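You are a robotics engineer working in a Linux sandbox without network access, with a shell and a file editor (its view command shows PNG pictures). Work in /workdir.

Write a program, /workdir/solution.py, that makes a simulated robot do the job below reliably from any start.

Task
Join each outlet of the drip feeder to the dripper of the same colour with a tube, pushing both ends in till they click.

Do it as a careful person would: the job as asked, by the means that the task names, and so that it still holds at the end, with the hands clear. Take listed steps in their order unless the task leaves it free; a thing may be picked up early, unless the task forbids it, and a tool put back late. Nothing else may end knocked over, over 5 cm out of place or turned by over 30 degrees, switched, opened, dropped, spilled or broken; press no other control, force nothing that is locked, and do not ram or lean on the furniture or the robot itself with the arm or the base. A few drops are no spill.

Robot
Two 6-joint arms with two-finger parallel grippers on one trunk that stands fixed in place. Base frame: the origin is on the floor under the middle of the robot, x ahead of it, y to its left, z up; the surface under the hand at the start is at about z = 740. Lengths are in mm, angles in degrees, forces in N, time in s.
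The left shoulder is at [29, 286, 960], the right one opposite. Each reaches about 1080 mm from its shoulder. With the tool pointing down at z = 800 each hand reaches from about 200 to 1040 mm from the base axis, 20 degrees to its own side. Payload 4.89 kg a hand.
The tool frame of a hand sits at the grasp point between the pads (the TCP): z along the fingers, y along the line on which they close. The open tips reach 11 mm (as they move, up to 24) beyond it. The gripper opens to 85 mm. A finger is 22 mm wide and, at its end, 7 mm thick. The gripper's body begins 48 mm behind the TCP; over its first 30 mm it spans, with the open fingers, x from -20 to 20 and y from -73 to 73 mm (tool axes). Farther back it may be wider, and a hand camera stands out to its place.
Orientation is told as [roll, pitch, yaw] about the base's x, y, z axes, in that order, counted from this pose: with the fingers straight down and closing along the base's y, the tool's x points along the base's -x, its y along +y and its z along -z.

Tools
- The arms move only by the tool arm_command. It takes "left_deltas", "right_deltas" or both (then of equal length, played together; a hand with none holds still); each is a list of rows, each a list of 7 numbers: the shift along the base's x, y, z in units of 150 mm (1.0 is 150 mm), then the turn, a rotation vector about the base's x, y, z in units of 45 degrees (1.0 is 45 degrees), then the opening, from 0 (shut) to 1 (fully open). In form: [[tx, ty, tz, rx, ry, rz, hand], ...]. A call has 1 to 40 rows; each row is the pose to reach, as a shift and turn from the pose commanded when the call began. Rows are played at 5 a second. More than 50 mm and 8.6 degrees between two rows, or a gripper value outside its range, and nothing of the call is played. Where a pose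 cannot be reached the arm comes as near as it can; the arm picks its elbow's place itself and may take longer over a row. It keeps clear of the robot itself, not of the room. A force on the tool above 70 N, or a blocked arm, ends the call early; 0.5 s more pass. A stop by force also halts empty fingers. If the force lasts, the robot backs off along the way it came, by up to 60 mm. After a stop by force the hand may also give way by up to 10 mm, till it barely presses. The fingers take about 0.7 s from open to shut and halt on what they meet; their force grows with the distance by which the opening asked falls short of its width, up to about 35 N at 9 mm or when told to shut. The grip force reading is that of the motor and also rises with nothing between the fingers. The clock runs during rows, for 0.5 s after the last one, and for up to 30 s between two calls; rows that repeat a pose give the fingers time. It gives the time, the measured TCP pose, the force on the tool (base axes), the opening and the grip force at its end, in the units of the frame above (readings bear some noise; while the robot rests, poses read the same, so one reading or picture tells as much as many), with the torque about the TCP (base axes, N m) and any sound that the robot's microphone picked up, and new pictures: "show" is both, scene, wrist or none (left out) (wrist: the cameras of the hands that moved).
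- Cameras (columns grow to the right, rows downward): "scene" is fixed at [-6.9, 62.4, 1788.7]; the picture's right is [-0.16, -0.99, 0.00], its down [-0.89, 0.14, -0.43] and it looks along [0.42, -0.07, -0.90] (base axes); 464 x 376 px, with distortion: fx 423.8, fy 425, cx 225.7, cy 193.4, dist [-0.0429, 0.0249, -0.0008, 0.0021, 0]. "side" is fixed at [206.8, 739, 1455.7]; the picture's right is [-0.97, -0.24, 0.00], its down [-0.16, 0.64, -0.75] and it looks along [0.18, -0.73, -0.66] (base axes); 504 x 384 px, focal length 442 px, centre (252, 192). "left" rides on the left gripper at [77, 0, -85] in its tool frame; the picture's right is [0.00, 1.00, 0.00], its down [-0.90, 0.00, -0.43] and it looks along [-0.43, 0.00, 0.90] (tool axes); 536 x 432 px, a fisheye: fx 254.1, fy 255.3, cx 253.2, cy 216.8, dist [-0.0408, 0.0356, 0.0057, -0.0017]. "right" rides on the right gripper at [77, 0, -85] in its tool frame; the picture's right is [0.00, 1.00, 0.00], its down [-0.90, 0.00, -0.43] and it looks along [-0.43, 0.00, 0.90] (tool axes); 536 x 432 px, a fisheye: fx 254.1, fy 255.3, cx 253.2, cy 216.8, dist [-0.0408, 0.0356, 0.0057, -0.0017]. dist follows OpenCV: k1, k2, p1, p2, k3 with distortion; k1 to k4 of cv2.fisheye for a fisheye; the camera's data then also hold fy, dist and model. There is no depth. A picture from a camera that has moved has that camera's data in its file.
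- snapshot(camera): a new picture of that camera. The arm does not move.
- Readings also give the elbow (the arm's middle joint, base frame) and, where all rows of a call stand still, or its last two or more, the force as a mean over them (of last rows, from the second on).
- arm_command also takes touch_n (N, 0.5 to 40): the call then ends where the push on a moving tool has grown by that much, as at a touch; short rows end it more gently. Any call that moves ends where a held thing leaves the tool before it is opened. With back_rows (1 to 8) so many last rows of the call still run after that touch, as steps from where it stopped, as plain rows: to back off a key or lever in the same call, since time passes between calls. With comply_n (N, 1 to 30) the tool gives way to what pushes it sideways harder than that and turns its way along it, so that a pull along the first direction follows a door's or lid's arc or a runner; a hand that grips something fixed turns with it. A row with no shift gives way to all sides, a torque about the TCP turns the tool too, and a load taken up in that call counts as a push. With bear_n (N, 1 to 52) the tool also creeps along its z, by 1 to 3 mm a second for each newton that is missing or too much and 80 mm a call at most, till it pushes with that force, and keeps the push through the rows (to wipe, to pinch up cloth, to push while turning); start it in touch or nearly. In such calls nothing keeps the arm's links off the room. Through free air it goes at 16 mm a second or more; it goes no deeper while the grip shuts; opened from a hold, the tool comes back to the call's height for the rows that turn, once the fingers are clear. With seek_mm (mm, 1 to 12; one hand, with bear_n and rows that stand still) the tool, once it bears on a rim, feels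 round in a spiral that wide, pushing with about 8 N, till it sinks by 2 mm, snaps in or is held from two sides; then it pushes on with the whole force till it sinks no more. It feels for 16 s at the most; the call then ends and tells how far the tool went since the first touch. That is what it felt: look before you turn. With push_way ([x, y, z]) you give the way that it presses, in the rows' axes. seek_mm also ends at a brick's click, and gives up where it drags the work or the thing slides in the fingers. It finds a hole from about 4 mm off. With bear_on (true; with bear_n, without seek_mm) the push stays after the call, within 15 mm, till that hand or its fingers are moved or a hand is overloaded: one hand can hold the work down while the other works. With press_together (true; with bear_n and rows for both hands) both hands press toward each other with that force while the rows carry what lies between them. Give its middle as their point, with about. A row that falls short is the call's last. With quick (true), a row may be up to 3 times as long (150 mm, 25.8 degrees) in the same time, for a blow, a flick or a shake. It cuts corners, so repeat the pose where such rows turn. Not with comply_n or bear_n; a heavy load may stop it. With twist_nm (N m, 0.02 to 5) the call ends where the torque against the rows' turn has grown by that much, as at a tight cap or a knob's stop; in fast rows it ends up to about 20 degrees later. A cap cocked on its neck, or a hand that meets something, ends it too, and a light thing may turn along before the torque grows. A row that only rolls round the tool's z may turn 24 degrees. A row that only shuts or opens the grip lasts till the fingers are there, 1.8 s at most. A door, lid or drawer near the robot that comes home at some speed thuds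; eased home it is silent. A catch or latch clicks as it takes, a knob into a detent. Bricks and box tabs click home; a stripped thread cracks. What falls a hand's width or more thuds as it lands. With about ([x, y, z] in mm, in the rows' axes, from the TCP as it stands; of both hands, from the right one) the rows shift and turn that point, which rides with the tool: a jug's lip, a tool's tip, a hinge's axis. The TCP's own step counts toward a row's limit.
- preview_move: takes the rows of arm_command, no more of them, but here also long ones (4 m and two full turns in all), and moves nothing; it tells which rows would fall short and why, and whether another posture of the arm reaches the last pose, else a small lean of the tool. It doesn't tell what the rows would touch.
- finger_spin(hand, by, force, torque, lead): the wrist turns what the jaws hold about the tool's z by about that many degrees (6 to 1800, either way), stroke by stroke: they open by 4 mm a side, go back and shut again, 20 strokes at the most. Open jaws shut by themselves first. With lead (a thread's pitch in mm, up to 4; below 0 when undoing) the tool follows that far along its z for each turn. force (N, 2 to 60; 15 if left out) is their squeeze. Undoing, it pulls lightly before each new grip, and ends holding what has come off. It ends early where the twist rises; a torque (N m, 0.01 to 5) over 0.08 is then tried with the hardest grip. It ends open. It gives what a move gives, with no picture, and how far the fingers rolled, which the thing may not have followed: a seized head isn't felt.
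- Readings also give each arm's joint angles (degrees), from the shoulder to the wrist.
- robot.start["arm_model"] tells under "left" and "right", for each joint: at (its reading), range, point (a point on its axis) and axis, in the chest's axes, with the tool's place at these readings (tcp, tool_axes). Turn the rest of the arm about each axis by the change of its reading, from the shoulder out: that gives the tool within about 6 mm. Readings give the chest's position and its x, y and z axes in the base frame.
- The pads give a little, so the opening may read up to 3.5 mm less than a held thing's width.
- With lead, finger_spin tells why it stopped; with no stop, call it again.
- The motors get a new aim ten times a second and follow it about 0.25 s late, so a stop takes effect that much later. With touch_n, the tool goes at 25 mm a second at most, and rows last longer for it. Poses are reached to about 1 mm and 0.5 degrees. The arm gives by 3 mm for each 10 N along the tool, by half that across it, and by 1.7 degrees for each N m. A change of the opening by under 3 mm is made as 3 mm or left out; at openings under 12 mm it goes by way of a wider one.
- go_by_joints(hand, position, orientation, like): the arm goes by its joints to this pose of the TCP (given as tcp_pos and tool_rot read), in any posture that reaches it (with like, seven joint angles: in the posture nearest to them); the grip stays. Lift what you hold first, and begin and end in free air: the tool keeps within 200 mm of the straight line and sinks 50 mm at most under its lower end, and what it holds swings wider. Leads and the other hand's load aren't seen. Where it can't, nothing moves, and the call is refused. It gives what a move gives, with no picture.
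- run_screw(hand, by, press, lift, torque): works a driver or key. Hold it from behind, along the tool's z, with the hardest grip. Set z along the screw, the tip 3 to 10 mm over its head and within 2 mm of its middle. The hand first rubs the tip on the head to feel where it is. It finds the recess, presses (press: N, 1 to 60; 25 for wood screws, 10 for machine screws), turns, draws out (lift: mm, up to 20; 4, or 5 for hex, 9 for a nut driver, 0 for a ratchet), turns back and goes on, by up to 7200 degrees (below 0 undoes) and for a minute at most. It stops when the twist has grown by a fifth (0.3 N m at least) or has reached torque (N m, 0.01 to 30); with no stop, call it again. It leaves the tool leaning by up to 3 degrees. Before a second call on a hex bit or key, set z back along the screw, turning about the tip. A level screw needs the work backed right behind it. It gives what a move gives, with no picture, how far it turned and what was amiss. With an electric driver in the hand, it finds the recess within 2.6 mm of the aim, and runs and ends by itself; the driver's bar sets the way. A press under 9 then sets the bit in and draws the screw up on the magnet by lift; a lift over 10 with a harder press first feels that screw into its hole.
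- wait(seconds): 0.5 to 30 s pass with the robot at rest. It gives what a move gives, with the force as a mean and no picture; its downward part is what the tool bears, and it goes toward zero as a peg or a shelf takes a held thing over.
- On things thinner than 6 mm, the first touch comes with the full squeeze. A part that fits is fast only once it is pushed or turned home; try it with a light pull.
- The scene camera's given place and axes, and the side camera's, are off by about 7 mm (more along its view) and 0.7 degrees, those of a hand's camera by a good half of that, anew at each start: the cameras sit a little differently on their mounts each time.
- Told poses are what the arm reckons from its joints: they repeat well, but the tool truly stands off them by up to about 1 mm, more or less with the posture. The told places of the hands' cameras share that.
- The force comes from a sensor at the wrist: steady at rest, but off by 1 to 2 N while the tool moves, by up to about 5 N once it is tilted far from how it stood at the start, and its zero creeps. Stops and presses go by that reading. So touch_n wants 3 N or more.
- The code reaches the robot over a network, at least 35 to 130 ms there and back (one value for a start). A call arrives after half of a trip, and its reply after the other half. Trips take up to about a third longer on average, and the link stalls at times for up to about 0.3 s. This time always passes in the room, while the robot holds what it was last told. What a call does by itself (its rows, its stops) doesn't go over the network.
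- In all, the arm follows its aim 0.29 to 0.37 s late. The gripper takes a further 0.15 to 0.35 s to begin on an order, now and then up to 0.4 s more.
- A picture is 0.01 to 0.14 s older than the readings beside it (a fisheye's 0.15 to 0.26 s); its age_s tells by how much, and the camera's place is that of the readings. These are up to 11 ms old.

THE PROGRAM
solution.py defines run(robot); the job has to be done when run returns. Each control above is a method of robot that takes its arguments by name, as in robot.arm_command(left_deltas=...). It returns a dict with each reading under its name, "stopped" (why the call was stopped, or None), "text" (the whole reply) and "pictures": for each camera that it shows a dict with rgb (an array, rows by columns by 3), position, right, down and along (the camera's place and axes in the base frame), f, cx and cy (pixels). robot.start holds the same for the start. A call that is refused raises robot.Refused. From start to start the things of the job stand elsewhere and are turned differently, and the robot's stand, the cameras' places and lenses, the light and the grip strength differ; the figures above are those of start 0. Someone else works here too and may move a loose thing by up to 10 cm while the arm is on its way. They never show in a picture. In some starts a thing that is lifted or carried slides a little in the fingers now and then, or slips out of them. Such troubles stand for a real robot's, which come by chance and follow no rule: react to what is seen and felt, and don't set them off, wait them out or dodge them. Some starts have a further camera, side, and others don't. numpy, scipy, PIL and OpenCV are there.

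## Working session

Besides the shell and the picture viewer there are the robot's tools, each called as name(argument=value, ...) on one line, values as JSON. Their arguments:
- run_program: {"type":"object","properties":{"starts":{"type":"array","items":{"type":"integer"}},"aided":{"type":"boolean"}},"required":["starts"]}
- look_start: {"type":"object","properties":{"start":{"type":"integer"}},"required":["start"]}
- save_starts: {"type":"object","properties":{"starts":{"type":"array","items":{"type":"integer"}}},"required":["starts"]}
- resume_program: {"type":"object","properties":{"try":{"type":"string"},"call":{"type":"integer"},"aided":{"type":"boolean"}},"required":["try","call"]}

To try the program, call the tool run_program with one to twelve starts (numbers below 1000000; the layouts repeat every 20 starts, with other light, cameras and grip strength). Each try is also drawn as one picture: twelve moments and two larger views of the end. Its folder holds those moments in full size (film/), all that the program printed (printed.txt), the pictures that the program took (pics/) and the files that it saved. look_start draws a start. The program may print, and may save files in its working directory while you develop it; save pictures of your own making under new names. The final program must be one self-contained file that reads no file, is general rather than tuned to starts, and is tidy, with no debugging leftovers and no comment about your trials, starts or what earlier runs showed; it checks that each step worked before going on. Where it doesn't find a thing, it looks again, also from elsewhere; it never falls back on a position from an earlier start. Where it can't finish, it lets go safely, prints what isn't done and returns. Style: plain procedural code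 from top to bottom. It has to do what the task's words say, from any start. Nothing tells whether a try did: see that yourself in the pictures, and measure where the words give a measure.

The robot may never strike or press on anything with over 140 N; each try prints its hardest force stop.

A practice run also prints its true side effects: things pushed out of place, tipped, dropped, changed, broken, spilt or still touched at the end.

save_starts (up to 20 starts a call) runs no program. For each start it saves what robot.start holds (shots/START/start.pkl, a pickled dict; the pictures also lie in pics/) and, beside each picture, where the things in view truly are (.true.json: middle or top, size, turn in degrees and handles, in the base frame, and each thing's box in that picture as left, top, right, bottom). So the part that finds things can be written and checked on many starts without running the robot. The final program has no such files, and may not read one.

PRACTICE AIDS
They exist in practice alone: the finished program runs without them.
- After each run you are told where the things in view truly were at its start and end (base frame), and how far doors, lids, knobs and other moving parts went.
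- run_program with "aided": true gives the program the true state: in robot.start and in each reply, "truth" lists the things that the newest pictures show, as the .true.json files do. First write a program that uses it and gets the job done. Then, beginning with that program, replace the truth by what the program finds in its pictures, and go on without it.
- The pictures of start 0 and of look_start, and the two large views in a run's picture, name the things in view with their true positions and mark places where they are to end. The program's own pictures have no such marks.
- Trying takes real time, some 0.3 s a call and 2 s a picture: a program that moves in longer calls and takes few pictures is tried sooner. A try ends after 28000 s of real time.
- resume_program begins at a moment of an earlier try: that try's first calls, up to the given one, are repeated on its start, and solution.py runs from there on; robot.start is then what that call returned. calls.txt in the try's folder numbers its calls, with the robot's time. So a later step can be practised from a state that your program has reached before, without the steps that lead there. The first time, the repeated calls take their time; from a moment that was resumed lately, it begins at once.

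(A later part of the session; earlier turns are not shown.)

```bash
cd /workdir && cat src/a_core.py src/b_fixtures.py
```

```text
"""Join each outlet of the drip feeder to the dripper of the same colour with a tube.

Lengths are in mm and angles in degrees. A pose is (x, y, z, yaw, tilt, roll): the fingers
point `tilt` ahead of straight down, toward `yaw`. A frame is (x, y, z, yaw). The feeder's frame
has its origin at the foot of the front face, x into the feeder and y to the left.
"""
from itertools import islice, product
from types import SimpleNamespace

import cv2
import numpy as np
from numpy.lib.stride_tricks import sliding_window_view
from scipy.optimize import least_squares, linear_sum_assignment
from scipy.spatial.transform import Rotation

X, Y, Z = np.eye(3)
HANDS = ("left", "right")
SIDE = {"left": 1, "right": -1}
OTHER = {"left": "right", "right": "left"}

TABLE = 745.0
MAT_EDGE = -218.0
FEEDER_SIZE = np.array([100.0, 250.0, 120.0])
OUTLETS = np.array([[0.0, y, 42.0] for y in range(-100, 101, 40)])
OUTLET_RADII = (4.0, 15.0)
DRIPPER_RADII = (4.0, 11.0)
DRIPPER_HEIGHT = 81.3
# A plug is measured from its shoulder: the barb lies ahead of it, the grip and collar behind.
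BARB, GRIP, COLLAR = 12.0, 22.0, 6.0
GRIP_RADIUS, COLLAR_RADIUS = 6.5, 3.75


# ---------------------------------------------------------------- geometry

def turn(axis, degrees):
    return cv2.Rodrigues(np.radians(degrees) * np.asarray(axis, float))[0]


def rotation_vector(matrix):
    return Rotation.from_matrix(matrix).as_rotvec()


def unit(v):
    return v / (np.linalg.norm(v, axis=-1, keepdims=True) + 1e-12)


def distance(a, b):
    return np.linalg.norm(np.asarray(a) - np.asarray(b), axis=-1)


def wrapped(degrees):
    return (degrees + 180) % 360 - 180


def heading(yaw, pitch=0.0):
    return turn(Z, yaw) @ turn(Y, -pitch) @ X


def to_base(frame, points):
    return np.asarray(points, float) @ turn(Z, frame[3]).T + frame[:3]


def to_frame(frame, points):
    return (np.asarray(points, float) - frame[:3]) @ turn(Z, frame[3])


def tool_axes(pose):
    return turn(Z, pose[3]) @ turn(X, pose[5]) @ turn(Y, 180 - pose[4])


def pose_with(tool_point, place, angles):
    """The pose with these angles that brings a point of the tool to this place."""
    pose = np.r_[place, angles].astype(float)
    pose[:3] -= tool_axes(pose) @ tool_point
    return pose


def shifted(pose, shift):
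    return pose + np.r_[shift, 0, 0, 0]


def grid(*ranges):
    return np.stack(np.meshgrid(*ranges, indexing="ij"), -1)


# ---------------------------------------------------------------- cameras

def make_view(picture, hand, offset, gains):
    """A hand camera's picture, white-balanced and with its mounting offset taken out."""
    axes = np.array([picture["right"], picture["down"], picture["along"]], float)
    view = SimpleNamespace(hand=hand, lens=picture, told=(np.array(picture["position"], float), axes))
    view.rgb = (picture["rgb"] * gains).astype(np.float32)
    return mounted(view, offset)


def mounted(view, offset):
    place, axes = view.told
    view.place = place + offset[:3] @ axes
    view.axes = turn(offset[3:], 1.0).T @ axes
    return view


def lens_curve(lens, angle):
    return angle * np.polyval([*lens["dist"][3::-1], 1.0], angle * angle)


def project(view, points):
    lens = view.lens
    q = (np.asarray(points, float) - view.place) @ view.axes.T
    off_axis = np.hypot(q[..., 0], q[..., 1]) + 1e-9
    scale = lens_curve(lens, np.arctan2(off_axis, q[..., 2])) / off_axis
    return q[..., :2] * scale[..., None] * [lens["f"], lens["fy"]] + [lens["cx"], lens["cy"]]


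def rays(view, pixels):
    lens = view.lens
    xy = (np.asarray(pixels, float) - [lens["cx"], lens["cy"]]) / [lens["f"], lens["fy"]]
    table = np.linspace(0, 1.5, 300)
    angle = np.interp(np.linalg.norm(xy, axis=-1), lens_curve(lens, table), table)[..., None]
    return np.concatenate([unit(xy) * np.sin(angle), np.cos(angle)], -1) @ view.axes


def in_sight(view, points):
    """Which points show in the part of the picture that the hand's own fingers leave free."""
    q = unit((np.asarray(points, float) - view.place) @ view.axes.T)
    pixels = project(view, points)
    inside = np.all((pixels > 2) & (pixels < np.array(view.rgb.shape[1::-1]) - 3), -1)
    return inside & (q[..., 2] > 0.55) & (q[..., 1] < 0.06 + 0.8 * q[..., 0] ** 2)


def sample(view, image, points):
    """What an image of this view holds at a grid of points in space."""
    pixels = project(view, points).astype(np.float32)
    return cv2.remap(image, pixels, None, cv2.INTER_LINEAR)


# ---------------------------------------------------------------- seeing the feeder and the drippers

def white_gains(view, points):
    """Gains that turn the commonest light colour at these points, the mat's, into a grey of value 1."""
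    colours = sample(view, cv2.blur(view.lens["rgb"], (3, 3)), points)[in_sight(view, points)] + 1.0
    colours = colours[colours.sum(1) > 0.6 * np.median(colours.sum(1))]
    colours = colours[::len(colours) // 800 + 1]
    tints = np.log(colours[:, ::2] / colours[:, 1:2])
    alike = distance(tints[:, None], tints) < 0.025
    return 1 / np.median(colours[alike[alike.sum(1).argmax()]], 0)


def greens(view):
    """How green each pixel is, and how far that green leans to blue (plugs 0.65, feeder 0.4)."""
    red, green, _ = cv2.split(view.rgb)
    soft_red, soft_green, soft_blue = cv2.split(cv2.GaussianBlur(view.rgb, (0, 0), 1.2))
    return (green - red) / (green + red + 0.05), (soft_blue - soft_red) / np.maximum(soft_green - soft_red, 0.01)


def outlines(mask):
    return cv2.findContours(mask, cv2.RETR_EXTERNAL, cv2.CHAIN_APPROX_NONE)[0]


def find_feeder(views, table):
    """The feeder's rough frame: its footprint is where both its foot and its top look green."""
    floor = grid(np.arange(200, 1000, 2.0), np.arange(-600, 600, 2.0), [table])[:, :, 0]
    footprint = np.zeros(floor.shape[:2], np.uint8)
    for view in views:
        amount, blueness = greens(view)
        mask = ((amount > 0.05) & (blueness > -0.1) & (blueness < 0.62) & (view.rgb[..., 1] > 0.1)).astype(np.uint8)
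        mask = cv2.morphologyEx(mask, cv2.MORPH_OPEN, np.ones((3, 3), np.uint8))
        for outline in outlines(mask):
            if cv2.contourArea(outline) > 800:
                cv2.fillConvexPoly(mask, cv2.convexHull(outline), 2)
        footprint |= (sample(view, mask, floor) == 2) & (sample(view, mask, floor + FEEDER_SIZE[2] * Z) == 2)
    if not footprint.any():
        return None
    columns, rows = max(outlines(footprint), key=cv2.contourArea)[:, 0].T
    middle, size, angle = cv2.minAreaRect(floor[rows, columns, :2].astype(np.float32))
    if size[0] > size[1]:
        size, angle = size[::-1], angle + 90
    if np.abs(size - FEEDER_SIZE[:2]).max() > 50:
        return None
    yaw = (angle + 90) % 180 - 90
    return np.r_[np.r_[middle, table] - heading(yaw) * FEEDER_SIZE[0] / 2, yaw]


def patch(middle, across, along, reach, step):
    ticks = np.arange(-reach, reach + step / 2, step)
    return middle + grid(ticks, ticks) @ np.array([across, along])


def circle_votes(image, radii, step):
    """For each pixel, how well the edges around it follow circles of these radii."""
    gx, gy = (cv2.Sobel(image, cv2.CV_32F, *order) / (8 * step) for order in ((1, 0), (0, 1)))
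    xx, yy, xy = (gx * gx).sum(-1), (gy * gy).sum(-1), (gx * gy).sum(-1)
    strength = (xx + yy + 1e-3) ** 0.6
    half = int(max(radii) / step) + 4
    y, x = np.mgrid[-half:half + 1, -half:half + 1] * step
    angle = np.arctan2(y, x)
    rings = [np.exp(-0.5 * ((np.hypot(x, y) - radius) / max(step, 0.45)) ** 2) for radius in radii]
    weight = sum(ring / ring.sum() for ring in rings)
    return (cv2.filter2D((xx - yy) / strength, -1, weight * np.cos(2 * angle))
            + cv2.filter2D(2 * xy / strength, -1, weight * np.sin(2 * angle)))


def find_socket(view, guess, across, along, radii, reach):
    """The middle of a socket near a guess in the plane of its face, and how clearly it shows."""
    step, rim = 0.4, int((max(radii) + 2) / 0.4)
    points = patch(guess, across, along, reach + rim * step, step)
    votes = circle_votes(sample(view, view.rgb, points), radii, step)[rim:-rim, rim:-rim]
    top = votes.max()
    peak = np.argwhere(votes == top)[0]
    near = distance(grid(*map(np.arange, votes.shape)), peak) < 4
    weight = np.maximum(votes - 0.8 * top, 1e-9) * near
    return np.average(points[rim:-rim, rim:-rim].reshape(-1, 3), 0, weight.ravel()), top


def find_drippers(view, frame, side):
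    """The three drippers on one side of the feeder, from the inner one outward."""
    points = to_base(frame, grid(np.arange(-120, 200.0), side * np.arange(130, 560.0), [DRIPPER_HEIGHT])[:, :, 0])
    image = sample(view, view.rgb, points)
    radius = np.hypot(*np.mgrid[-9:10, -9:10])
    ring = ((radius > 5.2) & (radius < 9.2)).astype(np.float32)
    colour = cv2.filter2D(image, -1, ring / ring.sum())
    spread = np.sqrt(np.abs(cv2.filter2D(image ** 2, -1, ring / ring.sum()) - colour ** 2).sum(-1))
    score = circle_votes(image, DRIPPER_RADII, 1.0) * np.minimum(colour.max(-1), 1) / (spread + 0.15)
    score *= in_sight(view, points)
    found = []
    for _ in range(8):
        best = np.unravel_index(score.argmax(), score.shape)
        found.append((points[best], score[best]))
        score[distance(points, points[best]) < 22] = 0
    rows = [(sa * sb * sc, [a, b, c]) for a, sa in found for b, sb in found for c, sc in found
            if distance(a + c, 2 * b) < 12 and 70 < distance(a, b) < 90
            and distance(a, frame[:3]) < distance(c, frame[:3])]
    return np.array(max(rows, key=lambda row: row[0])[1]) if rows else None


def find_wall(view, frame):
    """The y of the table's right edge, where its wood ends at the wall."""
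    points = frame[:3] + grid(np.arange(-60, 160, 5.0), np.arange(-480, -760, -2.0), [0])[:, :, 0]
    red, _, blue = np.median(sample(view, view.rgb, points), 0).T
    warmth = (red - blue) / (red + blue + 0.05)
    return points[0, (warmth[:-8] - warmth[8:]).argmax() + 1, 1]


def socket_colour(view, middle, across, along):
    """The colour of the ring round a socket's hole, with its brightness taken out."""
    angles = np.linspace(0, 2 * np.pi, 24, endpoint=False)[:, None]
    points = middle + 7.5 * (np.cos(angles) * across + np.sin(angles) * along)
    colour = np.median(sample(view, view.rgb, points[None])[0], 0)
    return colour / colour.sum()


def find_outlet_row(view, frame):
    """The six outlets in the plane of the feeder's face, for a frame that is only roughly known."""
    points = to_base(frame, grid([0], np.arange(-170, 171.0), np.arange(-10, 95.0))[0])
    votes = circle_votes(sample(view, view.rgb, points), OUTLET_RADII, 1.0)
    votes = cv2.GaussianBlur(cv2.dilate(np.sqrt(np.maximum(votes, 0)), np.ones((9, 11))), (0, 0), 2)
    total = sum(votes[k * 40 + 35:k * 40 + 106] for k in range(6))
    row, column = np.unravel_index(total.argmax(), total.shape)
    return points[row + 35 + 40 * np.arange(6), column]


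def sightings_of(view, frame, sockets, reach):
    """(view, number, pixel) for each socket seen well; 0 to 5 are outlets, the others drippers."""
    found = []
    for number, guess in sockets.items():
        across, along, radii = (heading(frame[3] + 90), Z, OUTLET_RADII) if number < 6 else (X, Y, DRIPPER_RADII)
        facing = abs(unit(guess - view.place) @ np.cross(across, along))
        if facing > 0.45 and distance(guess, view.place) < 520 * facing and in_sight(view, guess):
            middle, clarity = find_socket(view, guess, across, along, radii, reach)
            if clarity > 0.05 and distance(middle, guess) < reach - 0.5:
                found.append((view, number, project(view, middle)))
    return found


def socket_places(frame, drippers):
    return dict(enumerate(np.vstack([to_base(frame, OUTLETS), drippers])))


def adjust_survey(views, sightings, frame, drippers, known_offsets):
    """Fit the feeder's frame, the drippers and, unless known, the cameras' mounting offsets to the sightings."""
    def unpack(x):
        offsets = known_offsets or dict(zip(HANDS, x[:12].reshape(2, 6)))
        for view in views:
            mounted(view, offsets[view.hand])
        return offsets, x[12:16], x[16:].reshape(6, 3)

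    def errors(x):
        _, new_frame, new_drippers = unpack(x)
        places = socket_places(new_frame, new_drippers)
        misses = [project(view, places[number]) - pixel for view, number, pixel in sightings]
        heights = new_drippers[:, 2] - new_frame[2] - DRIPPER_HEIGHT
        return np.r_[np.ravel(misses), x[:12] * np.tile([0.1] * 3 + [1.0] * 3, 2), heights, (x - first)[12:] / 200]

    first = np.r_[np.zeros(12), frame, drippers.ravel()]
    fit = least_squares(errors, first, loss="soft_l1", f_scale=0.7, max_nfev=30)
    return *unpack(fit.x), np.median(np.abs(errors(fit.x)[:2 * len(sightings)]))
```

```bash
cd /workdir && cat src/c_tubes.py src/d_motion.py
```

```text
# ---------------------------------------------------------------- seeing plugs and tubes
# A plug is (x, y, z, yaw, pitch): the middle of its shoulder and the way its barb points.

def plug_point(plug, along):
    return plug[:3] + along * heading(*plug[3:])


def plug_share(view):
    """How much of each pixel a plug fills, from 0 to about 1."""
    amount, blueness = greens(view)
    tint = np.clip(2.2 - np.abs(blueness - 0.68) / 0.1, 0, 1)
    return np.clip(2 * amount / (1 + np.abs(amount)) / 0.48, 0, 1.2) * tint * (view.rgb[..., 1] > 0.2)


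def held_share(view):
    """The same for a plug between the fingers, which mirrors its surroundings and so looks paler."""
    red, green, blue = cv2.split(cv2.GaussianBlur(view.rgb, (0, 0), 0.6))
    return np.clip(np.minimum((green - red) / (green + red + 0.05) / 0.18, (green - blue) / (green + blue + 0.05) / 0.05), 0, 1)


def silhouette(eye, ways, plug, blur):
    """How much a plug's grip and collar cover of these rays from an eye."""
    axis, to_plug = heading(*plug[3:]), plug[:3] - eye
    cosine, normal = ways @ axis, np.cross(ways, axis)
    sine = np.linalg.norm(normal, axis=1) + 1e-6
    aside = np.abs(normal @ to_plug) / sine
    along = (cosine * (ways @ to_plug) - axis @ to_plug) / sine
    depth = -np.inf
    for radius, back in ((GRIP_RADIUS, GRIP), (COLLAR_RADIUS, GRIP + COLLAR)):
        bulge = np.sqrt(np.maximum(radius ** 2 - aside ** 2, 0)) * np.abs(cosine)
        depth = np.maximum(depth, np.minimum(radius - aside, bulge + np.minimum(-along, along + back * sine)))
    return 0.5 + 0.5 * np.tanh(depth / blur)


def fit_plug(views, guess, leeway, share_of=plug_share):
    """Fit a plug to its green outline in these views; gives the plug and how much of it matches."""
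    seen = []
    for view in views:
        middle = plug_point(guess, -14)
        pixel_size = distance(middle, view.place) / view.lens["f"]
        ticks = np.arange(-int(26 / pixel_size), int(26 / pixel_size) + 1)
        pixels = (grid(ticks, ticks).reshape(-1, 2) + project(view, middle)).round().astype(int)
        pixels = pixels[np.all((pixels >= 0) & (pixels < view.rgb.shape[1::-1]), 1)]
        pixels = pixels[silhouette(view.place, rays(view, pixels), guess, 4.0) > 0.02]
        share = share_of(view)[pixels[:, 1], pixels[:, 0]]
        if (share > 0.5).sum() < 10:
            return guess, 0.0
        share = np.clip((share / np.median(share[share > 0.5]) - 0.15) / 0.7, 0, 1)
        lit = (view.rgb[pixels[:, 1], pixels[:, 0], 1] > 0.3) | (share > 0.5)
        seen.append((view.place, rays(view, pixels), share, np.where(lit, 1, 0.3), pixel_size))

    def errors(plug, softness):
        misses = [(silhouette(eye, ways, plug, softness * size) - share) * weight for eye, ways, share, weight, size in seen]
        return np.concatenate(misses + [(plug - guess) / leeway])

    plug = guess
    for softness in (3.0, 0.8):
        plug = least_squares(errors, plug, args=(softness,), x_scale=[1, 1, 1, 4, 4], max_nfev=15).x
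    matches = []
    for eye, ways, share, _, size in seen:
        cover = silhouette(eye, ways, plug, 0.8 * size)
        matches.append(np.minimum(cover, share).sum() / np.maximum(cover, share).sum())
    return plug, min(matches)


def nearest_view(views, point):
    return min(views, key=lambda view: distance(view.place, point) + 1000 * ~in_sight(view, point))


def turned_round(plug):
    return np.r_[plug_point(plug, -GRIP - 2), plug[3] + 180, -plug[4]]


def fit_either_way(views, guess):
    """Fit a plug that lies on the mat, turned round if its collar shows at the other end."""
    view = nearest_view(views, plug_point(guess, -GRIP / 2))
    straight, turned = (fit_plug([view], plug, [6, 6, 0.02, 15, 0.02]) for plug in (guess, turned_round(guess)))
    return turned if turned[1] > straight[1] + 0.01 else straight


def mat_maps(views, points, seated):
    """Plug green and tube black at a grid of points, each taken from the nearest view that shows it."""
    green, black = np.zeros((2, *points.shape[:2]), np.float32)
    nearest = np.full(points.shape[:2], np.inf)
    for view in views:
        share = plug_share(view)
        for plug in seated:
            ends = project(view, [plug_point(plug, 0), plug_point(plug, -GRIP - COLLAR)]).astype(int).tolist()
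            cv2.line(share, *ends, 0, int(21 * view.lens["f"] / distance(plug[:3], view.place)) + 1)
        reach = np.where(in_sight(view, points), distance(points, view.place), np.inf)
        better = reach < nearest
        nearest[better] = reach[better]
        light = sample(view, view.rgb.max(-1), points)
        around = cv2.morphologyEx(light, cv2.MORPH_CLOSE, np.ones((11, 11), np.uint8))
        green[better] = sample(view, share, points)[better]
        black[better] = ((around - light) / (around + 0.05))[better]
    return np.minimum(green, 1), black


def spot_plugs(green, black, points):
    """The plugs in maps of the mat, found by laying a plug's shape on them at every yaw."""
    spacing = distance(points[0, 0], points[0, 1])
    half, yaws = int(44 / spacing), np.arange(-180, 180, 7.5)
    ticks = np.arange(-half, half + 1) * spacing
    along, aside = np.moveaxis([grid(ticks, ticks).reshape(-1, 2) @ turn(Z, yaw)[:2, :2] for yaw in yaws], -1, 0)
    outside = np.minimum(np.maximum(np.abs(aside) - GRIP_RADIUS, np.abs(along) - GRIP / 2),
                         np.maximum(np.abs(aside) - COLLAR_RADIUS, np.abs(along + GRIP / 2) - COLLAR))
    body = np.clip(0.5 - outside / spacing, 0, 1)
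    shapes = (body - 0.6 * (1 - body) * (outside < 5)) / body.sum(1, keepdims=True)
    tails = (np.abs(aside) < 3) * np.sign(-along) * (np.abs(np.abs(along) - 35) < 8)
    likely = cv2.blur(green, (5, 5)) > 0.5
    near_green, near_black = (sliding_window_view(np.pad(image, half), (len(ticks),) * 2)[likely].reshape(-1, len(ticks) ** 2)
                              for image in (green, black))
    scores = near_green @ shapes.T + 0.3 * near_black @ (tails / np.abs(tails).sum(1, keepdims=True)).T
    places, plugs = points[likely], []
    while scores.max(initial=0) > 0.36:
        place, which = np.unravel_index(scores.argmax(), scores.shape)
        plugs.append(np.r_[places[place] + GRIP / 2 * heading(yaws[which]), yaws[which], 0])
        offset = (places - plug_point(plugs[-1], -14)) @ turn(Z, yaws[which])
        scores[(np.abs(offset[:, 0]) < 21) & (np.abs(offset[:, 1]) < 11)] = 0
    return plugs


STRIDE, TUBE_STRIDES = 6.0, (66, 80)


def tube_paths(black, points, plug):
    """The likeliest paths of the tube from a plug's tail and their scores, one stride longer each time."""
    spacing, bends = distance(points[0, 0], points[0, 1]), np.radians(np.arange(-24, 25, 6))
    paths, totals = np.r_[plug_point(plug, -GRIP - COLLAR)[:2], np.radians(plug[3] + 180)][None, None], np.zeros(1)
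    for count in range(1, TUBE_STRIDES[1]):
        yaws = (paths[:, -1, 2:] + bends).ravel()
        places = np.repeat(paths[:, -1, :2], len(bends), 0) + STRIDE * np.c_[np.cos(yaws), np.sin(yaws)]
        cells = ((places - points[0, 0, :2]) / spacing)[None, :, ::-1].astype(np.float32)
        darkness = np.minimum(cv2.remap(black, cells, None, cv2.INTER_LINEAR)[0] / 0.6, 1)
        totals = (totals[:, None] - 3 * bends ** 2).ravel() + darkness
        order = np.argsort(-totals)
        kinds = np.c_[places // 3, np.degrees(yaws) % 360 // 12][order] @ [1e6, 1e3, 1]
        keep = order[np.sort(np.unique(kinds, return_index=True)[1])[:150]]
        paths, totals = np.hstack([paths[keep // len(bends)], np.c_[places, yaws][keep, None]]), totals[keep]
        yield paths, totals / count


def follow_tube(black, points, plug, others):
    """For each other plug, how well a whole tube leads there from this one."""
    fits = np.zeros(len(others))
    tails = [plug_point(other, -GRIP - COLLAR)[:2] for other in others]
    for paths, scores in islice(tube_paths(black, points, plug), TUBE_STRIDES[0], None):
        for k, other in enumerate(others):
            arrived = (distance(paths[:, -1, :2], tails[k]) < 7) & (np.cos(paths[:, -1, 2] - np.radians(other[3])) > 0.7)
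            fits[k] = max(fits[k], (arrived * scores).max())
    return fits


# ---------------------------------------------------------------- the arms and the room they need

JOINTS = [0, 1, 3, 4, 5, 6]
WIDE, OPEN, SHUT = 0.36, 0.25, 0.0


def arm_at(job, hand, angles):
    """The tool's place and axes, and a point and the axis of each joint, at these joint angles."""
    model = job.model[hand]
    spin, shift, points, axes = np.eye(3), job.chest, [], []
    for joint, angle in zip(JOINTS, angles):
        point, axis = np.array(model["point"][joint]), unit(np.array(model["axis"][joint]))
        points.append(spin @ point + shift)
        axes.append(spin @ axis)
        spin = spin @ turn(axis, angle - model["at"][joint])
        shift = points[-1] - spin @ point
    return spin @ model["tcp"] + shift, spin @ np.transpose(model["tool_axes"]), np.array(points), np.array(axes)


def joints_for(job, hand, pose, angles):
    """The joint angles near these that reach a pose, or None where it is out of reach."""
    goal = tool_axes(pose)
    limits = np.array(job.model[hand]["range"])[JOINTS]
    for _ in range(25):
        place, spin, points, axes = arm_at(job, hand, angles)
        error = np.r_[(pose[:3] - place) / 300, cv2.Rodrigues(goal @ spin.T)[0].ravel()]
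        if np.linalg.norm(error) < 3e-3:
            within = np.all((angles > limits[:, 0] + 2) & (angles < limits[:, 1] - 2))
            folded = 158 - 0.4 * max(0, 88 - angles[4])  # past this the wrist meets the upper arm
            behind = points[2, 0] < -60 and SIDE[hand] * points[2, 1] < 248  # the elbow would meet the trunk
            return angles if within and 14 < angles[2] < folded and not behind else None
        slopes = np.vstack([np.cross(axes, place - points).T / 300, axes.T])
        change = slopes.T @ np.linalg.solve(slopes @ slopes.T + 1e-4 * np.eye(6), error)
        angles = angles + np.degrees(change * min(1, 0.3 / np.abs(change).max()))
    return None


def balls_along(corners, radius, count):
    """Balls (x, y, z, radius) strung along a line through these corners."""
    line = np.vstack([np.linspace(a, b, count) for a, b in zip(corners, corners[1:])])
    return np.c_[line, np.full(len(line), radius)]


def hand_balls():
    """The hand, opened for a plug, in tool axes."""
    edge = np.array([[11, 17.5, 24], [11, 17.5, 12], [11, 23, 6], [11, 23, -13], [15, 42, -20], [19, 65, -70], [19, 40, -92]])
    parts = [balls_along(edge * [x, y, 1], 0, 5) for x in (-1, 0, 1) for y in (-1, 1)]
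    parts += [balls_along([[-11, -17, 24], [-11, 17, 24], [11, 17, 24], [11, -17, 24], [-11, -17, 24]], 0, 5),
              balls_along([[0, 0, -30], [0, 0, -80]], 19, 5),
              balls_along([[0, 0, -118], [0, 0, -242]], 42, 6),
              balls_along([[30, 0, -105], [80, 0, -98]], 22, 3),
              balls_along([[-40, -10, -112], [-40, -10, -92], [-40, 10, -92], [-40, 10, -112]], 16, 2)]
    return np.vstack(parts)


HAND_BALLS = hand_balls()
BULK = HAND_BALLS[:, 3] > 0


def link_balls(job, hand, angles):
    points = arm_at(job, hand, angles)[2]
    return np.vstack([balls_along([points[2], points[2] + 1.2 * (points[1] - points[0])], 62, 3),
                      balls_along([points[2], points[3]], 48, 9),
                      balls_along([points[3] + 20 * unit(points[3] - points[4]), points[4], points[5]], 46, 4)])


def balls_at(pose):
    return np.c_[HAND_BALLS[:, :3] @ tool_axes(pose).T + pose[:3], HAND_BALLS[:, 3]]


def gap_to_boxes(balls, boxes):
    """The least gap between balls and boxes, each given as (frame, low corner, high corner)."""
    gap = np.inf
    for frame, low, high in boxes:
        points = to_frame(frame, balls[:, :3])
        beyond = np.maximum(low - points, points - high)
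        gap = min(gap, (np.linalg.norm(np.maximum(beyond, 0), axis=1) + np.minimum(beyond.max(1), 0) - balls[:, 3]).min())
    return gap


def planter_frame(job, hand):
    inner, middle, outer = job.drippers[:3] if hand == "left" else job.drippers[3:]
    across = (outer - inner) * SIDE[hand]
    return np.r_[middle[:2], job.feeder[2], np.degrees(np.arctan2(-across[0], across[1]))]


def fixture_boxes(job):
    """The feeder with its cap, and each planter with its plants and drippers."""
    boxes = [(job.feeder, [0, -125, 0], [100, 125, 120]), (job.feeder, [38, -107, 0], [82, -63, 136])]
    for hand in HANDS:
        frame = planter_frame(job, hand)
        boxes += [(frame, [-27, -124, 0], [77, 124, 56]), (frame, [24, -105, 0], [68, 105, 76]),
                  (frame, [-11, -91, 0], [11, 91, 66])]
    return boxes


def in_reach(job, hand, stops):
    """Whether the robot, too, finds that the arm gets through these poses."""
    poses = steps(job.pose[hand], stops, 30)
    rows = [row_to(job, hand, part[-1]) for part in np.array_split(np.array(poses), min(len(poses), 40))]
    return "short" not in job.robot.preview_move(**{hand + "_deltas": rows})["text"]


def room_for(job, hand, stops, boxes=()):
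    """How much room the arm has to spare on a way through these poses; below 0 it must not go."""
    angles, other = job.joints[hand], OTHER[hand]
    others = np.vstack([link_balls(job, other, job.joints[other]), balls_at(job.pose[other])[BULK]])
    fixtures = fixture_boxes(job) + list(boxes)
    bounds = [(job.room, [-330, -2000, -500], [2000, 2000, 0]), (np.zeros(4), [-2000, -2000, 0], [2000, job.wall, 2000])]
    room = np.inf
    for pose in steps(job.pose[hand], stops, 60, 12):
        angles = joints_for(job, hand, pose, angles)
        if angles is None:
            return -100.0
        tool, links = balls_at(pose), link_balls(job, hand, angles)
        bulk = np.vstack([links, tool[BULK]])
        between = distance(bulk[:, None, :3], others[:, :3]) - bulk[:, 3:] - others[:, 3]
        room = min(room, gap_to_boxes(tool, fixtures), gap_to_boxes(bulk, bounds),
                   gap_to_boxes(links, fixtures) - 10, between.min() - 20)
    return room if room < -1 or in_reach(job, hand, stops) else -100.0


# ---------------------------------------------------------------- moving

def take_in(job, reply):
    job.reply = reply
    job.clicked |= any(sound in str(reply.get("heard")) for sound in ("snap", "click"))
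    job.popped |= "pop" in str(reply.get("heard"))
    if reply.get("heard") and DEV.job: note("  heard", reply["heard"])
    for hand in HANDS:
        spin = Rotation.from_euler("xyz", reply[hand + "_tool_rot"], degrees=True)
        yaw, roll, pitch = spin.as_euler("ZXY", degrees=True)
        before = job.pose[hand][3] if hand in job.pose else 0.0
        job.pose[hand] = np.r_[reply[hand + "_tcp_pos"], before + wrapped(yaw - before), -pitch, roll]
        job.joints[hand] = np.array(reply[hand + "_joint angles"])[JOINTS]
    return reply


def steps(start, stops, stride, swing=7.0):
    poses = []
    for stop in stops:
        count = max(distance(start[:3], stop[:3]) / stride, distance(start[3:], stop[3:]) / swing)
        poses += list(np.linspace(start, stop, int(count) + 2)[1:])
        start = stop
    return poses


def row_to(job, hand, pose):
    spin = np.degrees(rotation_vector(tool_axes(pose) @ tool_axes(job.pose[hand]).T))
    return [float(value) for value in (*(pose[:3] - job.aim[hand]) / 150, *spin / 45, job.grip[hand])]


def move(job, ways, stride=45):
    """Take each hand through its list of poses; raise RuntimeError where one does not get there."""
    poses = {hand: steps(job.pose[hand], stops, stride) for hand, stops in ways.items()}
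    count = max(map(len, poses.values()))
    for part in np.array_split(np.arange(count), -(-count // 24)):
        goals = {hand: [way[min(k, len(way) - 1)] for k in part] for hand, way in poses.items()}
        rows = {hand + "_deltas": [row_to(job, hand, goal) for goal in goals[hand]] for hand in ways}
        reply = take_in(job, job.robot.arm_command(**rows))
        job.aim.update({hand: job.pose[hand][:3] for hand in ways})
        if reply["stopped"]:
            raise RuntimeError(f"a move was stopped: {reply['stopped']}")
        misses = np.array([job.pose[hand] - goals[hand][-1] for hand in ways])
        if np.abs(misses[:, :3]).max() > 15 or np.abs(misses[:, 3:]).max() > 5:
            note("short", reply["text"])
            raise RuntimeError("an arm fell short of its goal")


def press_to(job, hand, place, stride=4.0, touch_n=None):
    """Shift the place that a hand aims at, whether or not it is free to follow; tells if it was stopped."""
    shift = place - job.aim[hand]
    shifts = np.linspace(0, shift / 150, int(np.linalg.norm(shift) / stride) + 2)[1:]
    rows = {hand + "_deltas": [[*row, 0, 0, 0, job.grip[hand]] for row in shifts.tolist()]}
    reply = take_in(job, job.robot.arm_command(**rows, **({"touch_n": touch_n} if touch_n else {})))
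    job.aim[hand] = job.pose[hand][:3] if reply["stopped"] else place
    if reply["stopped"] and not touch_n:
        raise RuntimeError(f"a push was stopped: {reply['stopped']}")
    return bool(reply["stopped"])


def force_on(job, hand):
    return np.array(job.reply[hand + "_force"])


def set_grip(job, hand, opening):
    """Ease off any push, then open or shut the fingers."""
    if distance(job.aim[hand], job.pose[hand][:3]) > 2.5:
        press_to(job, hand, job.pose[hand][:3])
    job.grip[hand] = opening
    move(job, {hand: [job.pose[hand]]})


def look(job, hand):
    """A picture from a hand's camera, taken once the arm has come to rest."""
    take_in(job, job.robot.wait(seconds=0.5))
    return make_view(job.robot.snapshot(camera=hand)["pictures"][hand], hand, job.offsets[hand], job.gains[hand])


def in_frame(frame, pose):
    """A pose given in a frame, as a pose in the base frame."""
    return np.r_[to_base(frame, pose[:3]), frame[3] + pose[3], pose[4:]]


def new_job(robot):
    """All that the program knows. Sockets 0 to 5 are the outlets, 6 to 11 the drippers."""
    start = robot.start
    job = SimpleNamespace(robot=robot, model=start["arm_model"], chest=np.array(start["chest position"]),
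                          pose={}, joints={}, grip=dict.fromkeys(HANDS, OPEN), clicked=False, popped=False,
                          offsets={hand: np.zeros(6) for hand in HANDS}, room=None, outlet_for=None, located=False,
                          filled=set(), mat=SimpleNamespace(tubes=[]), carrier=None, dragged=False)
    take_in(job, start)
    job.aim = {hand: job.pose[hand][:3] for hand in HANDS}
    table = grid(np.arange(300, 700, 8.0), np.arange(-400, 400, 8.0), [TABLE])[:, :, 0]
    job.gains = {hand: white_gains(make_view(start["pictures"][hand], hand, np.zeros(6), 1), table) for hand in HANDS}
    return job
```

```bash
cd /workdir && cat src/e_survey.py src/z_dev.py main.py; sed -n 1,260p src/f_job.py
```

```text
# ---------------------------------------------------------------- the survey

CAMERA, GAZE = np.array([77.0, 0, -85]), np.array([-0.3, 0, 0.954])


def viewing(target, angles, reach):
    """The pose from which the hand's camera sees a target clear of the fingers."""
    return pose_with(CAMERA + reach * GAZE, target, angles)


def rest_pose(job, hand):
    return in_frame(job.room, np.array([-70, SIDE[hand] * 235, 250, 0, 0, 0.0]))


def risen(job, pose):
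    """A pose taken up, and more upright, to a height at which the hand passes over everything."""
    return np.r_[pose[:2], max(pose[2], job.room[2] + 200), pose[3], np.clip(pose[4], -30, 30), pose[5]]


def go_rest(job, *hands):
    """Take hands to rest; one that has reached over to the other's half goes first."""
    for over in (True, False):
        ways = {hand: [risen(job, job.pose[hand]), rest_pose(job, hand)] for hand in hands
                if distance(job.pose[hand], rest_pose(job, hand)) > 5
                and over == (SIDE[hand] * to_frame(job.room, job.pose[hand][:3])[1] < -130)}
        if ways:
            move(job, ways)


def survey_poses(job, hand):
    """Views from many sides, which show the sockets and tell how the camera sits on the hand."""
    s = SIDE[hand]
    shots = [([30, s * 285, 80], [0, 0, 0], 230), ([0, s * 90, 41], [-s * 40, 25, 0], 240),
             ([0, s * 10, 41], [0, 30, 0], 210), ([0, s * 130, 50], [s * 40, 25, 0], 240),
             ([30, s * 260, 80], [80, 5, 0], 210), ([30, s * 260, 80], [15 + s * 15, -45, 0], 230)]
    return [in_frame(job.feeder, viewing(*shot)) for shot in shots]


def spot_feeder(job):
    """Find the feeder roughly from high over the table: at first from where the hands are, else from elsewhere."""
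    for x, y in ((None, None), (480, 170), (600, 140), (380, 200))[job.room is not None:]:
        if x is not None:
            move(job, {hand: [np.array([x, SIDE[hand] * y - 70, TABLE + 380, 0, 0, 0])] for hand in HANDS})
        frame = find_feeder([look(job, hand) for hand in HANDS], TABLE)
        if frame is not None:
            return frame
    raise RuntimeError("the feeder was not found")


def spot_drippers(job, hand):
    """Find the three drippers on a hand's side from above; gives them and the view."""
    for shift in ([0, 0, 0], [-40, -SIDE[hand] * 40, 40], [40, -SIDE[hand] * 30, 80]):
        move(job, {hand: [shifted(survey_poses(job, hand)[0], shift)]})
        view = look(job, hand)
        drippers = find_drippers(view, job.feeder, SIDE[hand])
        if drippers is not None:
            return drippers, view
    raise RuntimeError(f"the {hand} drippers were not found")


def match_colours(job, fronts, tops):
    """For each dripper, the outlet of the same colour."""
    across, places = heading(job.feeder[3] + 90), to_base(job.feeder, OUTLETS)
    outlets = np.mean([[socket_colour(view, place, across, Z) for place in places] for view in fronts], 0)
    drippers = np.array([socket_colour(tops[HANDS[k // 3]], place, X, Y) for k, place in enumerate(job.drippers)])
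    return linear_sum_assignment(distance(drippers[:, None], outlets) ** 2)[1]


def survey(job):
    """Find the feeder and the drippers; the first time also the wall, the cameras' offsets and the colours."""
    first_time = job.outlet_for is None
    job.feeder = spot_feeder(job)
    if first_time:
        job.room = job.feeder
    go_rest(job, *HANDS)
    rough, views, sightings, fronts, tops = {}, [], [], [], {}
    for hand in HANDS:
        rough[hand], tops[hand] = spot_drippers(job, hand)
    job.drippers = np.vstack([rough[hand] for hand in HANDS])
    if first_time:
        job.wall = find_wall(tops["right"], job.feeder)
    for first, hand in zip((6, 9), HANDS):
        views.append(tops[hand])
        sightings += sightings_of(tops[hand], job.feeder, dict(enumerate(rough[hand], first)), 5)
        for number, pose in enumerate(survey_poses(job, hand)[1:]):
            if room_for(job, hand, [pose]) > 0:
                move(job, {hand: [pose]})
                views.append(look(job, hand))
                if number == 1:
                    fronts.append(views[-1])
                    row = find_outlet_row(views[-1], job.feeder)
                    sightings += sightings_of(views[-1], job.feeder, dict(enumerate(row)), 11)
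        go_rest(job, hand)
    for reach in (12, 4, None):
        fit = adjust_survey(views, sightings, job.feeder, job.drippers, None if first_time else job.offsets)
        offsets, job.feeder, job.drippers, miss = fit
        note("survey", len(sightings), "miss %.2f" % miss, job.feeder, offsets)
        if reach:
            places = socket_places(job.feeder, job.drippers)
            sightings = [one for view in views for one in sightings_of(view, job.feeder, places, reach)]
    if len(sightings) < 30 - 2 * len(job.filled) or miss > 0.8 + 0.1 * len(job.filled) or not fronts:
        raise RuntimeError("the pictures of the sockets do not agree")
    if first_time:
        job.room, job.offsets, job.outlet_for = job.feeder, offsets, match_colours(job, fronts, tops)
    job.located = True
    note("drippers", to_frame(job.feeder, job.drippers).round(1).tolist(), job.outlet_for, "wall", job.wall - job.feeder[1])


import pickle, time, traceback
np.set_printoptions(suppress=True, precision=1, linewidth=200)
DEV = SimpleNamespace(calls=0, job=None, maps=0)
def note(*a):
    print("%5.0f" % DEV.job.reply["t"], *[x.round(1) if isinstance(x, np.ndarray) else x for x in a])
def local(job, plug):
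    return np.r_[to_frame(job.room, plug[:3]), plug[3] - job.room[3], plug[4]].round(1).tolist()
def truth_near(job, plug):
    th = DEV.truth
    if not th: return ""
    th = th["things"] if isinstance(th, dict) else th
    c = [t for t in th if t["name"] == "tube end"]
    if not c: return ""
    t = min(c, key=lambda t: distance(t["centre"], plug_point(plug, -9)))
    a = heading(*plug[3:]); s = heading(plug[3] + 90)
    d = (np.array(t["centre"]) - plug_point(plug, -9)) @ np.c_[a, s, np.cross(a, s)]
    if np.linalg.norm(d) > 20: return "(no truth)"
    return "TRUE %s tilt %s" % (d.round(1), t.get("tilt"))
def truth_held(job, hand):
    p = job.pose[hand]
    return truth_near(job, np.r_[p[:3] + tool_axes(p) @ job.held[:3], p[3], p[4] - job.held[4]])
def scene(job):
    job.robot.snapshot(camera='scene')
def show_map(job, g, mat):
    b, P = mat.black, mat.points
    im = np.dstack([255-b*300-g*200, 255-b*300, 255-b*300-g*255]).clip(0, 255).astype(np.uint8).copy()
    c = lambda p: tuple(int(a) for a in ((p[:2]-P[0, 0, :2])/1.5)[::-1])
    for k, t in enumerate(mat.tubes):
        for p in t[:2]: cv2.arrowedLine(im, c(plug_point(p, -30)), c(plug_point(p, 12)), (255, 0, 0), 1); cv2.putText(im, str(k), c(plug_point(p, 16)), 0, .4, (255, 0, 0))
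    for p in mat.singles: cv2.arrowedLine(im, c(plug_point(p, -30)), c(plug_point(p, 12)), (0, 0, 255), 2)
    cv2.imwrite("map_%04d.png" % job.reply["t"], im)
def dev_job(robot):
    if robot.start["t"] > 0.5: return restore(robot)
    DEV.job = new_job(Counted(robot))
    return DEV.job


class Counted:
    def __init__(s, robot): s.robot = robot; s.start = robot.start; s.Refused = robot.Refused
    def __getattr__(s, name):
        def call(**k):
            DEV.calls += 1
            r = getattr(s.robot, name)(**k)
            if r.get("truth"): DEV.truth = r["truth"]
            return r
        return call
DEV.truth = None
def checkpoint(job):
    d = {k: v for k, v in vars(job).items() if k != "robot"}
    d["mat"] = SimpleNamespace(tubes=job.mat.tubes)
    pickle.dump((DEV.calls, d), open("state_%03d.pkl" % DEV.calls, "wb"))
    note("checkpoint call", DEV.calls)
def restore(robot):
    import glob
    for path in sorted(glob.glob("/workdir/runs/*/state_*.pkl"), reverse=True):
        calls, d = pickle.load(open(path, "rb"))
        r = d["reply"]
        if abs(r["t"] - robot.start["t"]) < 3 and all(distance(r[h + "_tcp_pos"], robot.start[h + "_tcp_pos"]) < 0.8 for h in HANDS):
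            DEV.calls = calls
            job = DEV.job = SimpleNamespace(**{"located": True, "popped": False, **d}); job.robot = Counted(robot); job.mat.tubes = [t[:2] for t in job.mat.tubes]
            note("restored", path)
            return job
    raise SystemExit("no state")

STEPS, TRIES = 34, 4


def run(robot):
    job, failures, unsettled = dev_job(robot), 0, False
    for _ in range(STEPS):
        try:
            if unsettled:
                unsettled = False
                clear_hands(job)
            if failures >= TRIES or next_step(job):
                break
            failures = 0
            checkpoint(job)
        except (RuntimeError, robot.Refused) as trouble:
            print(f"Trouble: {trouble}")
            failures, unsettled = failures + 1, True
    print("." * 2000)
    note("filled", sorted(map(int, job.filled)))
# ---------------------------------------------------------------- which plugs belong together

def seated_plugs(job):
    places = socket_places(job.feeder, job.drippers)
    ways = {socket: (job.feeder[3], 0) if socket < 6 else (0, -90) for socket in job.filled}
    return [np.r_[places[socket] - 2 * heading(*way), way] for socket, way in ways.items()]


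def recheck_sockets(job):
    """After a pop, count a socket as empty again if no plug shows in it."""
    move(job, {hand: [rest_pose(job, hand) + [-40, -SIDE[hand] * 70, 0, 0, 12, 0]] for hand in HANDS})
    views = [look(job, hand) for hand in HANDS]
    for socket, plug in zip(list(job.filled), seated_plugs(job)):
        body = np.array([[plug_point(plug, -back) for back in range(4, 21, 2)]])
        shown = [sample(view, plug_share(view), body).mean() for view in views if in_sight(view, body).all()]
        note("  seated", socket, np.array(shown) * 10)
        if max(shown, default=1) < 0.1:
            job.filled.remove(socket)
    job.popped = False


def same_plug(a, b):
    return distance(a[:3], b[:3]) < 8 and abs(wrapped(a[3] - b[3])) < 25


def sort_plugs(job, views):
    """What lies on the mat: unused tubes, as pairs of plugs, and plugs left over."""
    points = job.room[:3] + grid(np.arange(-300, 140, 1.5), np.arange(-540, 540, 1.5), [GRIP_RADIUS])[:, :, 0]
    green, black = mat_maps(views, points, seated_plugs(job))
    found = [fit_either_way(views, plug) for plug in spot_plugs(green, black, points)
             if gap_to_boxes(np.r_[plug_point(plug, -GRIP / 2), 0][None], fixture_boxes(job)) > 0]
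    plugs = [plug for plug, _ in found]
    fits = np.reshape([follow_tube(black, points, plug, plugs) for plug in plugs], (len(plugs), len(plugs)))
    for a, b in job.mat.tubes:
        fits += 0.8 * np.outer([same_plug(a, plug) for plug in plugs], [same_plug(b, plug) for plug in plugs])
    both = (fits + fits.T) / 2 - 9 * np.eye(len(plugs))
    mat = SimpleNamespace(views=views, points=points, black=black, plugs=plugs, tubes=[])
    mat.sure = min([match + 0.06 for _, match in found], default=1.0)
    singles = set(range(len(plugs)))
    while len(singles) > 1:
        a, b = np.unravel_index(both.argmax(), both.shape)
        mat.tubes.append((plugs[a], plugs[b]))
        mat.sure = min(mat.sure, both.max())
        both[[a, b]] = both[:, [a, b]] = -9
        singles -= {a, b}
    mat.singles = [plugs[k] for k in singles]
    mat.sure -= abs(12 - len(job.filled) - len(plugs))
    show_map(job, green, mat)
    return mat


def look_over(job):
    """Find what lies on the mat, looking from elsewhere too if a plug is missing or a tube is unclear."""
    go_rest(job, *HANDS)
    mats = []
    for x, y, tilt in ((0, 0, 0), (-40, -70, 12), (70, -60, -18), (0, 70, 5)):
        if mats:
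            move(job, {hand: [rest_pose(job, hand) + [x, SIDE[hand] * y, 0, 0, tilt, 0]] for hand in HANDS})
        mats.append(sort_plugs(job, [look(job, hand) for hand in HANDS]))
        note("over", len(mats[-1].tubes), "tubes sure %.2f" % mats[-1].sure, [local(job, plug) for plug in mats[-1].singles])
        if mats[-1].sure > 0.75:
            break
    scene(job)
    job.mat = max(mats, key=lambda mat: mat.sure)
    go_rest(job, *HANDS)


# ---------------------------------------------------------------- picking up a plug

FINGER_HEEL, FINGER_END, FINGER_TOE = np.array([[11.0, 0, 24], [0, 0, 24], [-11, 0, 24]])


def shoulder_in_hand(lean):
    """Where a plug's shoulder sits in the tool when it is taken off the mat with this lean."""
    return FINGER_HEEL + heading(180, lean) * (GRIP * np.cos(np.radians(lean)) + 3.3) + heading(180, lean - 90) * 5.7


def plug_box(plug, back, radius):
    if abs(plug[4]) > 60:
        return np.r_[plug[:3], 0], [-radius, -radius, 0], [radius, radius, back]
    return plug[:4], [-back, -radius, -radius], [0, radius, radius]


def plug_boxes(job, but=None):
    """Boxes round the plugs; a loose one may be brushed."""
    return ([plug_box(plug, 45, GRIP_RADIUS) for plug in seated_plugs(job)]
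            + [plug_box(plug, GRIP, 2.5) for plug in job.mat.plugs if plug is not but])


def grasp_pose(job, plug, lean, roll, yaw):
    pose = pose_with(shoulder_in_hand(lean), plug[:3], [yaw + wrapped(plug[3] - yaw), lean + plug[4], roll])
    return shifted(pose, Z * max(0, job.room[2] + 0.8 - balls_at(pose)[~BULK, 2].min()))


def way_down(job, hand, pose):
    """Down in front of a grasp and in toward the feeder, which sweeps hanging tubes aside."""
    sweep = np.clip(to_frame(job.room, pose[:3])[0] + 200, 0, 60)
    outside = shifted(pose, -sweep * heading(job.room[3]))
    return [risen(job, job.pose[hand]), shifted(outside, 190 * Z), shifted(outside, 85 * Z),
            shifted(outside, 22 * Z), shifted(pose, 22 * Z), pose]


def hands_for(job, place):
    """Both hands, the nearer one first."""
    return HANDS if to_frame(job.room, place[:3])[1] > -50 else HANDS[::-1]


def make_way(job, hand, place):
    """Have this hand at rest, and the other one aside if the work is on its half of the mat."""
    other = OTHER[hand]
    aside = (SIDE[hand] * to_frame(job.room, place)[1] < -70) * np.array([70, SIDE[other] * 170, 130])
    poses = {hand: rest_pose(job, hand), other: shifted(rest_pose(job, other), aside)}
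    if any(distance(job.pose[one], poses[one]) > 5 for one in HANDS):
        move(job, {one: [poses[one]] for one in HANDS})


def plan_grasp(job, hand, plug, leans):
    """The first lean, roll and yaw with which there is room to take a plug off the mat."""
    if to_frame(job.room, plug_point(plug, -GRIP / 2))[0] < MAT_EDGE:
        return None
    make_way(job, hand, plug[:3])
    boxes = plug_boxes(job, plug)
    for roll, lean in product((0, 5, -5, 10, -10, 16, -16), leans):
        if gap_to_boxes(balls_at(grasp_pose(job, plug, lean, roll, 0)), fixture_boxes(job) + boxes) > 2.5:
            for yaw in sorted(wrapped(plug[3]) + np.array([-360, 0, 360]), key=abs)[:2]:
                if room_for(job, hand, way_down(job, hand, grasp_pose(job, plug, lean, roll, yaw)), boxes) > 2:
                    return lean, roll, yaw
    return None


def find_again(job, plug, view):
    """Place a plug in space from a near view and the view in which it was spotted."""
    middle = plug_point(plug, -GRIP / 2)
    first = nearest_view(job.mat.views, middle)
    shifts = np.arange(0, 120, 3)[:, None] * unit(first.place - middle)
    body = [plug_point(plug, -back) for back in range(3, 20, 4)]
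    shares = sample(view, plug_share(view), shifts[:, None] + body).mean(1)
    plug = plug + np.r_[shifts[(shares > 0.6 * shares.max()).argmax()], 0, 0]
    for _ in range(2):
        plug, match = fit_plug([first, view], plug, [6, 6, 6, 15, 15])
    note("  fit", local(job, plug), "match %.2f" % match)
    if match < 0.45:
        raise RuntimeError("a plug was no longer where it had been seen")
    return plug


def holds_plug(job, hand):
    return 10.5 < job.reply[hand + "_width"] < 15


def pick(job, hand, plug, stance):
    """Take a plug by its grip and lift it; job.held is the plug in tool axes."""
    note("pick", local(job, plug), hand, *stance)
    job.mat.plugs = [other for other in job.mat.plugs if other is not plug]
    job.grip[hand] = OPEN
    move(job, {hand: way_down(job, hand, grasp_pose(job, plug, *stance))[:3]})
    far = look(job, hand)
    guess = find_again(job, plug, far)
    move(job, {hand: way_down(job, hand, grasp_pose(job, guess, *stance))[3:5]}, 20)
    views = [far, look(job, hand)]
    plug, match = fit_plug(views, guess, [6, 6, 6, 15, 15])
    note("  near", local(job, plug), "match %.2f" % match)
    if match < 0.7:
        views = views[1:]
        plug, match = fit_plug(views, plug, [6, 6, 0.3, 15, 1])
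        note("  near only", local(job, plug), "match %.2f" % match)
    if match < 0.55 or fit_plug(views, turned_round(plug), [6, 6, 1, 15, 1])[1] > match + 0.02:
        raise RuntimeError("a plug did not lie between the fingers as it had been seen")
    if abs(plug[4]) < 11 and plug[2] < job.room[2] + GRIP_RADIUS + 4:
        plug, match = fit_plug(views, np.r_[plug[:4], 0], [6, 6, 1, 15, 0.02])
        note("  near flat", local(job, plug), "match %.2f" % match)
    pose = grasp_pose(job, plug, *stance)
    move(job, {hand: [shifted(pose, 16 * Z), pose]}, 9)
    note("  down", job.pose[hand] - pose, force_on(job, hand))
    set_grip(job, hand, SHUT)
    shoulder = (plug[:3] - job.pose[hand][:3]) @ tool_axes(job.pose[hand])
    job.held = np.r_[shoulder * [1, 0, 1], 180, job.pose[hand][4] - plug[4]]
    note("  grip", job.reply[hand + "_width"], "held", job.held, "y %.1f" % shoulder[1])
    if not holds_plug(job, hand):
        raise RuntimeError("the fingers missed a plug")
    job.carrier, job.trail = hand, [shifted(pose, 3 * Z)]
    carry(job, [shifted(pose, 25 * Z)])


def carry(job, stops):
    job.trail += steps(job.pose[job.carrier], stops, 30)
    move(job, {job.carrier: stops}, 30)
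    if not holds_plug(job, job.carrier):
        raise RuntimeError("a plug slipped out")


def see_held(job, view):
    """Follow the held plug where it has slid in the fingers; gives how far it shows to their left."""
    pose = job.pose[job.carrier]
    in_tool = turn(Z, 180) @ turn(Y, -job.held[4])
    axes, shoulder = tool_axes(pose) @ in_tool, pose[:3] + tool_axes(pose) @ job.held[:3]
    own = SimpleNamespace(lens=view.lens, rgb=view.rgb, place=(view.place - shoulder) @ axes, axes=view.axes @ axes)
    upright = pose[4] < job.held[4] - 45
    plug, match = fit_plug([own], np.zeros(5), [0.02, 3, 3, 0.05, 3], held_share if upright else plug_share)
    note("  in hand", plug, "tip %.1f match %.2f" % (plug_point(plug, BARB)[2], match))
    if match < 0.55 or abs(plug[4]) > 17:
        raise RuntimeError("a plug sat badly in the fingers")
    plug -= upright * np.array([0, 0, 1.2, 0, 3.5])
    if abs(plug_point(plug, BARB)[2]) > 3.5:
        job.held = job.held + np.r_[plug[2] * in_tool[:, 2], 0, plug[4]]
    return -plug[1]


def holding(job, place, yaw, pitch, along=BARB):
    """The pose that brings the held plug's tip, or another point along it, to a place."""
    return pose_with(plug_point(job.held, along), place, [yaw, job.held[4] + pitch, 0])


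def backed_off(pose):
    return shifted(pose, -35 * tool_axes(pose)[:, 2])


def let_go(job, hand):
    job.carrier = None
    set_grip(job, hand, OPEN)
    move(job, {hand: [backed_off(job.pose[hand])]}, 20)


def drag(job, frames, plug=None):
    """Take a tube or a plug at the first of these frames and lay it down at the last; tells if there was room to."""
    middle = (frames[0] + frames[-1]) / 2
    yaws = sorted(wrapped(middle[3] + np.array([0, 180])), key=abs)
    for hand, tilt, yaw in product(hands_for(job, middle), (0, -15, -28, 15), yaws):
        rise = FINGER_HEEL[0] * abs(np.sin(np.radians(tilt))) * Z
        start, *stops = (pose_with(FINGER_END, frame[:3] + rise, [frame[3] + yaw - middle[3], tilt, 0]) for frame in frames)
        make_way(job, hand, min(start, *stops, key=lambda pose: SIDE[hand] * pose[1])[:3])
        if room_for(job, hand, way_down(job, hand, start) + stops + [risen(job, stops[-1])], plug_boxes(job, plug)) > -0.5:
            break
    else:
        return False
    note("drag", hand, to_frame(job.room, start[:3]), to_frame(job.room, stops[-1][:3]), "yaw %.0f to %.0f" % (start[3], stops[-1][3]), "tilt", tilt)
    job.grip[hand] = WIDE
    move(job, {hand: way_down(job, hand, start)[:-1]})
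    move(job, {hand: [start]}, 9)
    set_grip(job, hand, SHUT)
    note("  grip", job.reply[hand + "_width"], force_on(job, hand))
    if job.reply[hand + "_width"] < 1.2:
        raise RuntimeError("the fingers missed a tube")
    move(job, {hand: stops}, 30)
    let_go(job, hand)
    return True


def drag_plug(job, plug, stations):
    """Bring a plug through these frames, given in the feeder's; where there is no room to take it, by its tube."""
    path = next(islice(tube_paths(job.mat.black, job.mat.points, plug), 24, None))[0][0]
    boxes = fixture_boxes(job) + plug_boxes(job, plug)
    spots = [np.array([x, y, job.room[2], np.degrees(angle)])
             for x, y, angle in [(*plug_point(plug, -GRIP / 2)[:2], path[0, 2]), *path[3::2]]]
    spots = [spot for spot in spots if to_frame(job.room, spot[:3])[0] > -225
             and gap_to_boxes(balls_at(np.r_[spot + [0, 0, 24, 0], 0, 0]), boxes) > 7]
    for spot in spots[::3]:
        offset, yaw, frames = to_frame(plug[:4], spot[:3]) * [1, 1, 0], plug[3], [spot, spot + [0, 0, 25, 0]]
        for station in stations:
            station = in_frame(job.feeder, np.array(station, float))
```

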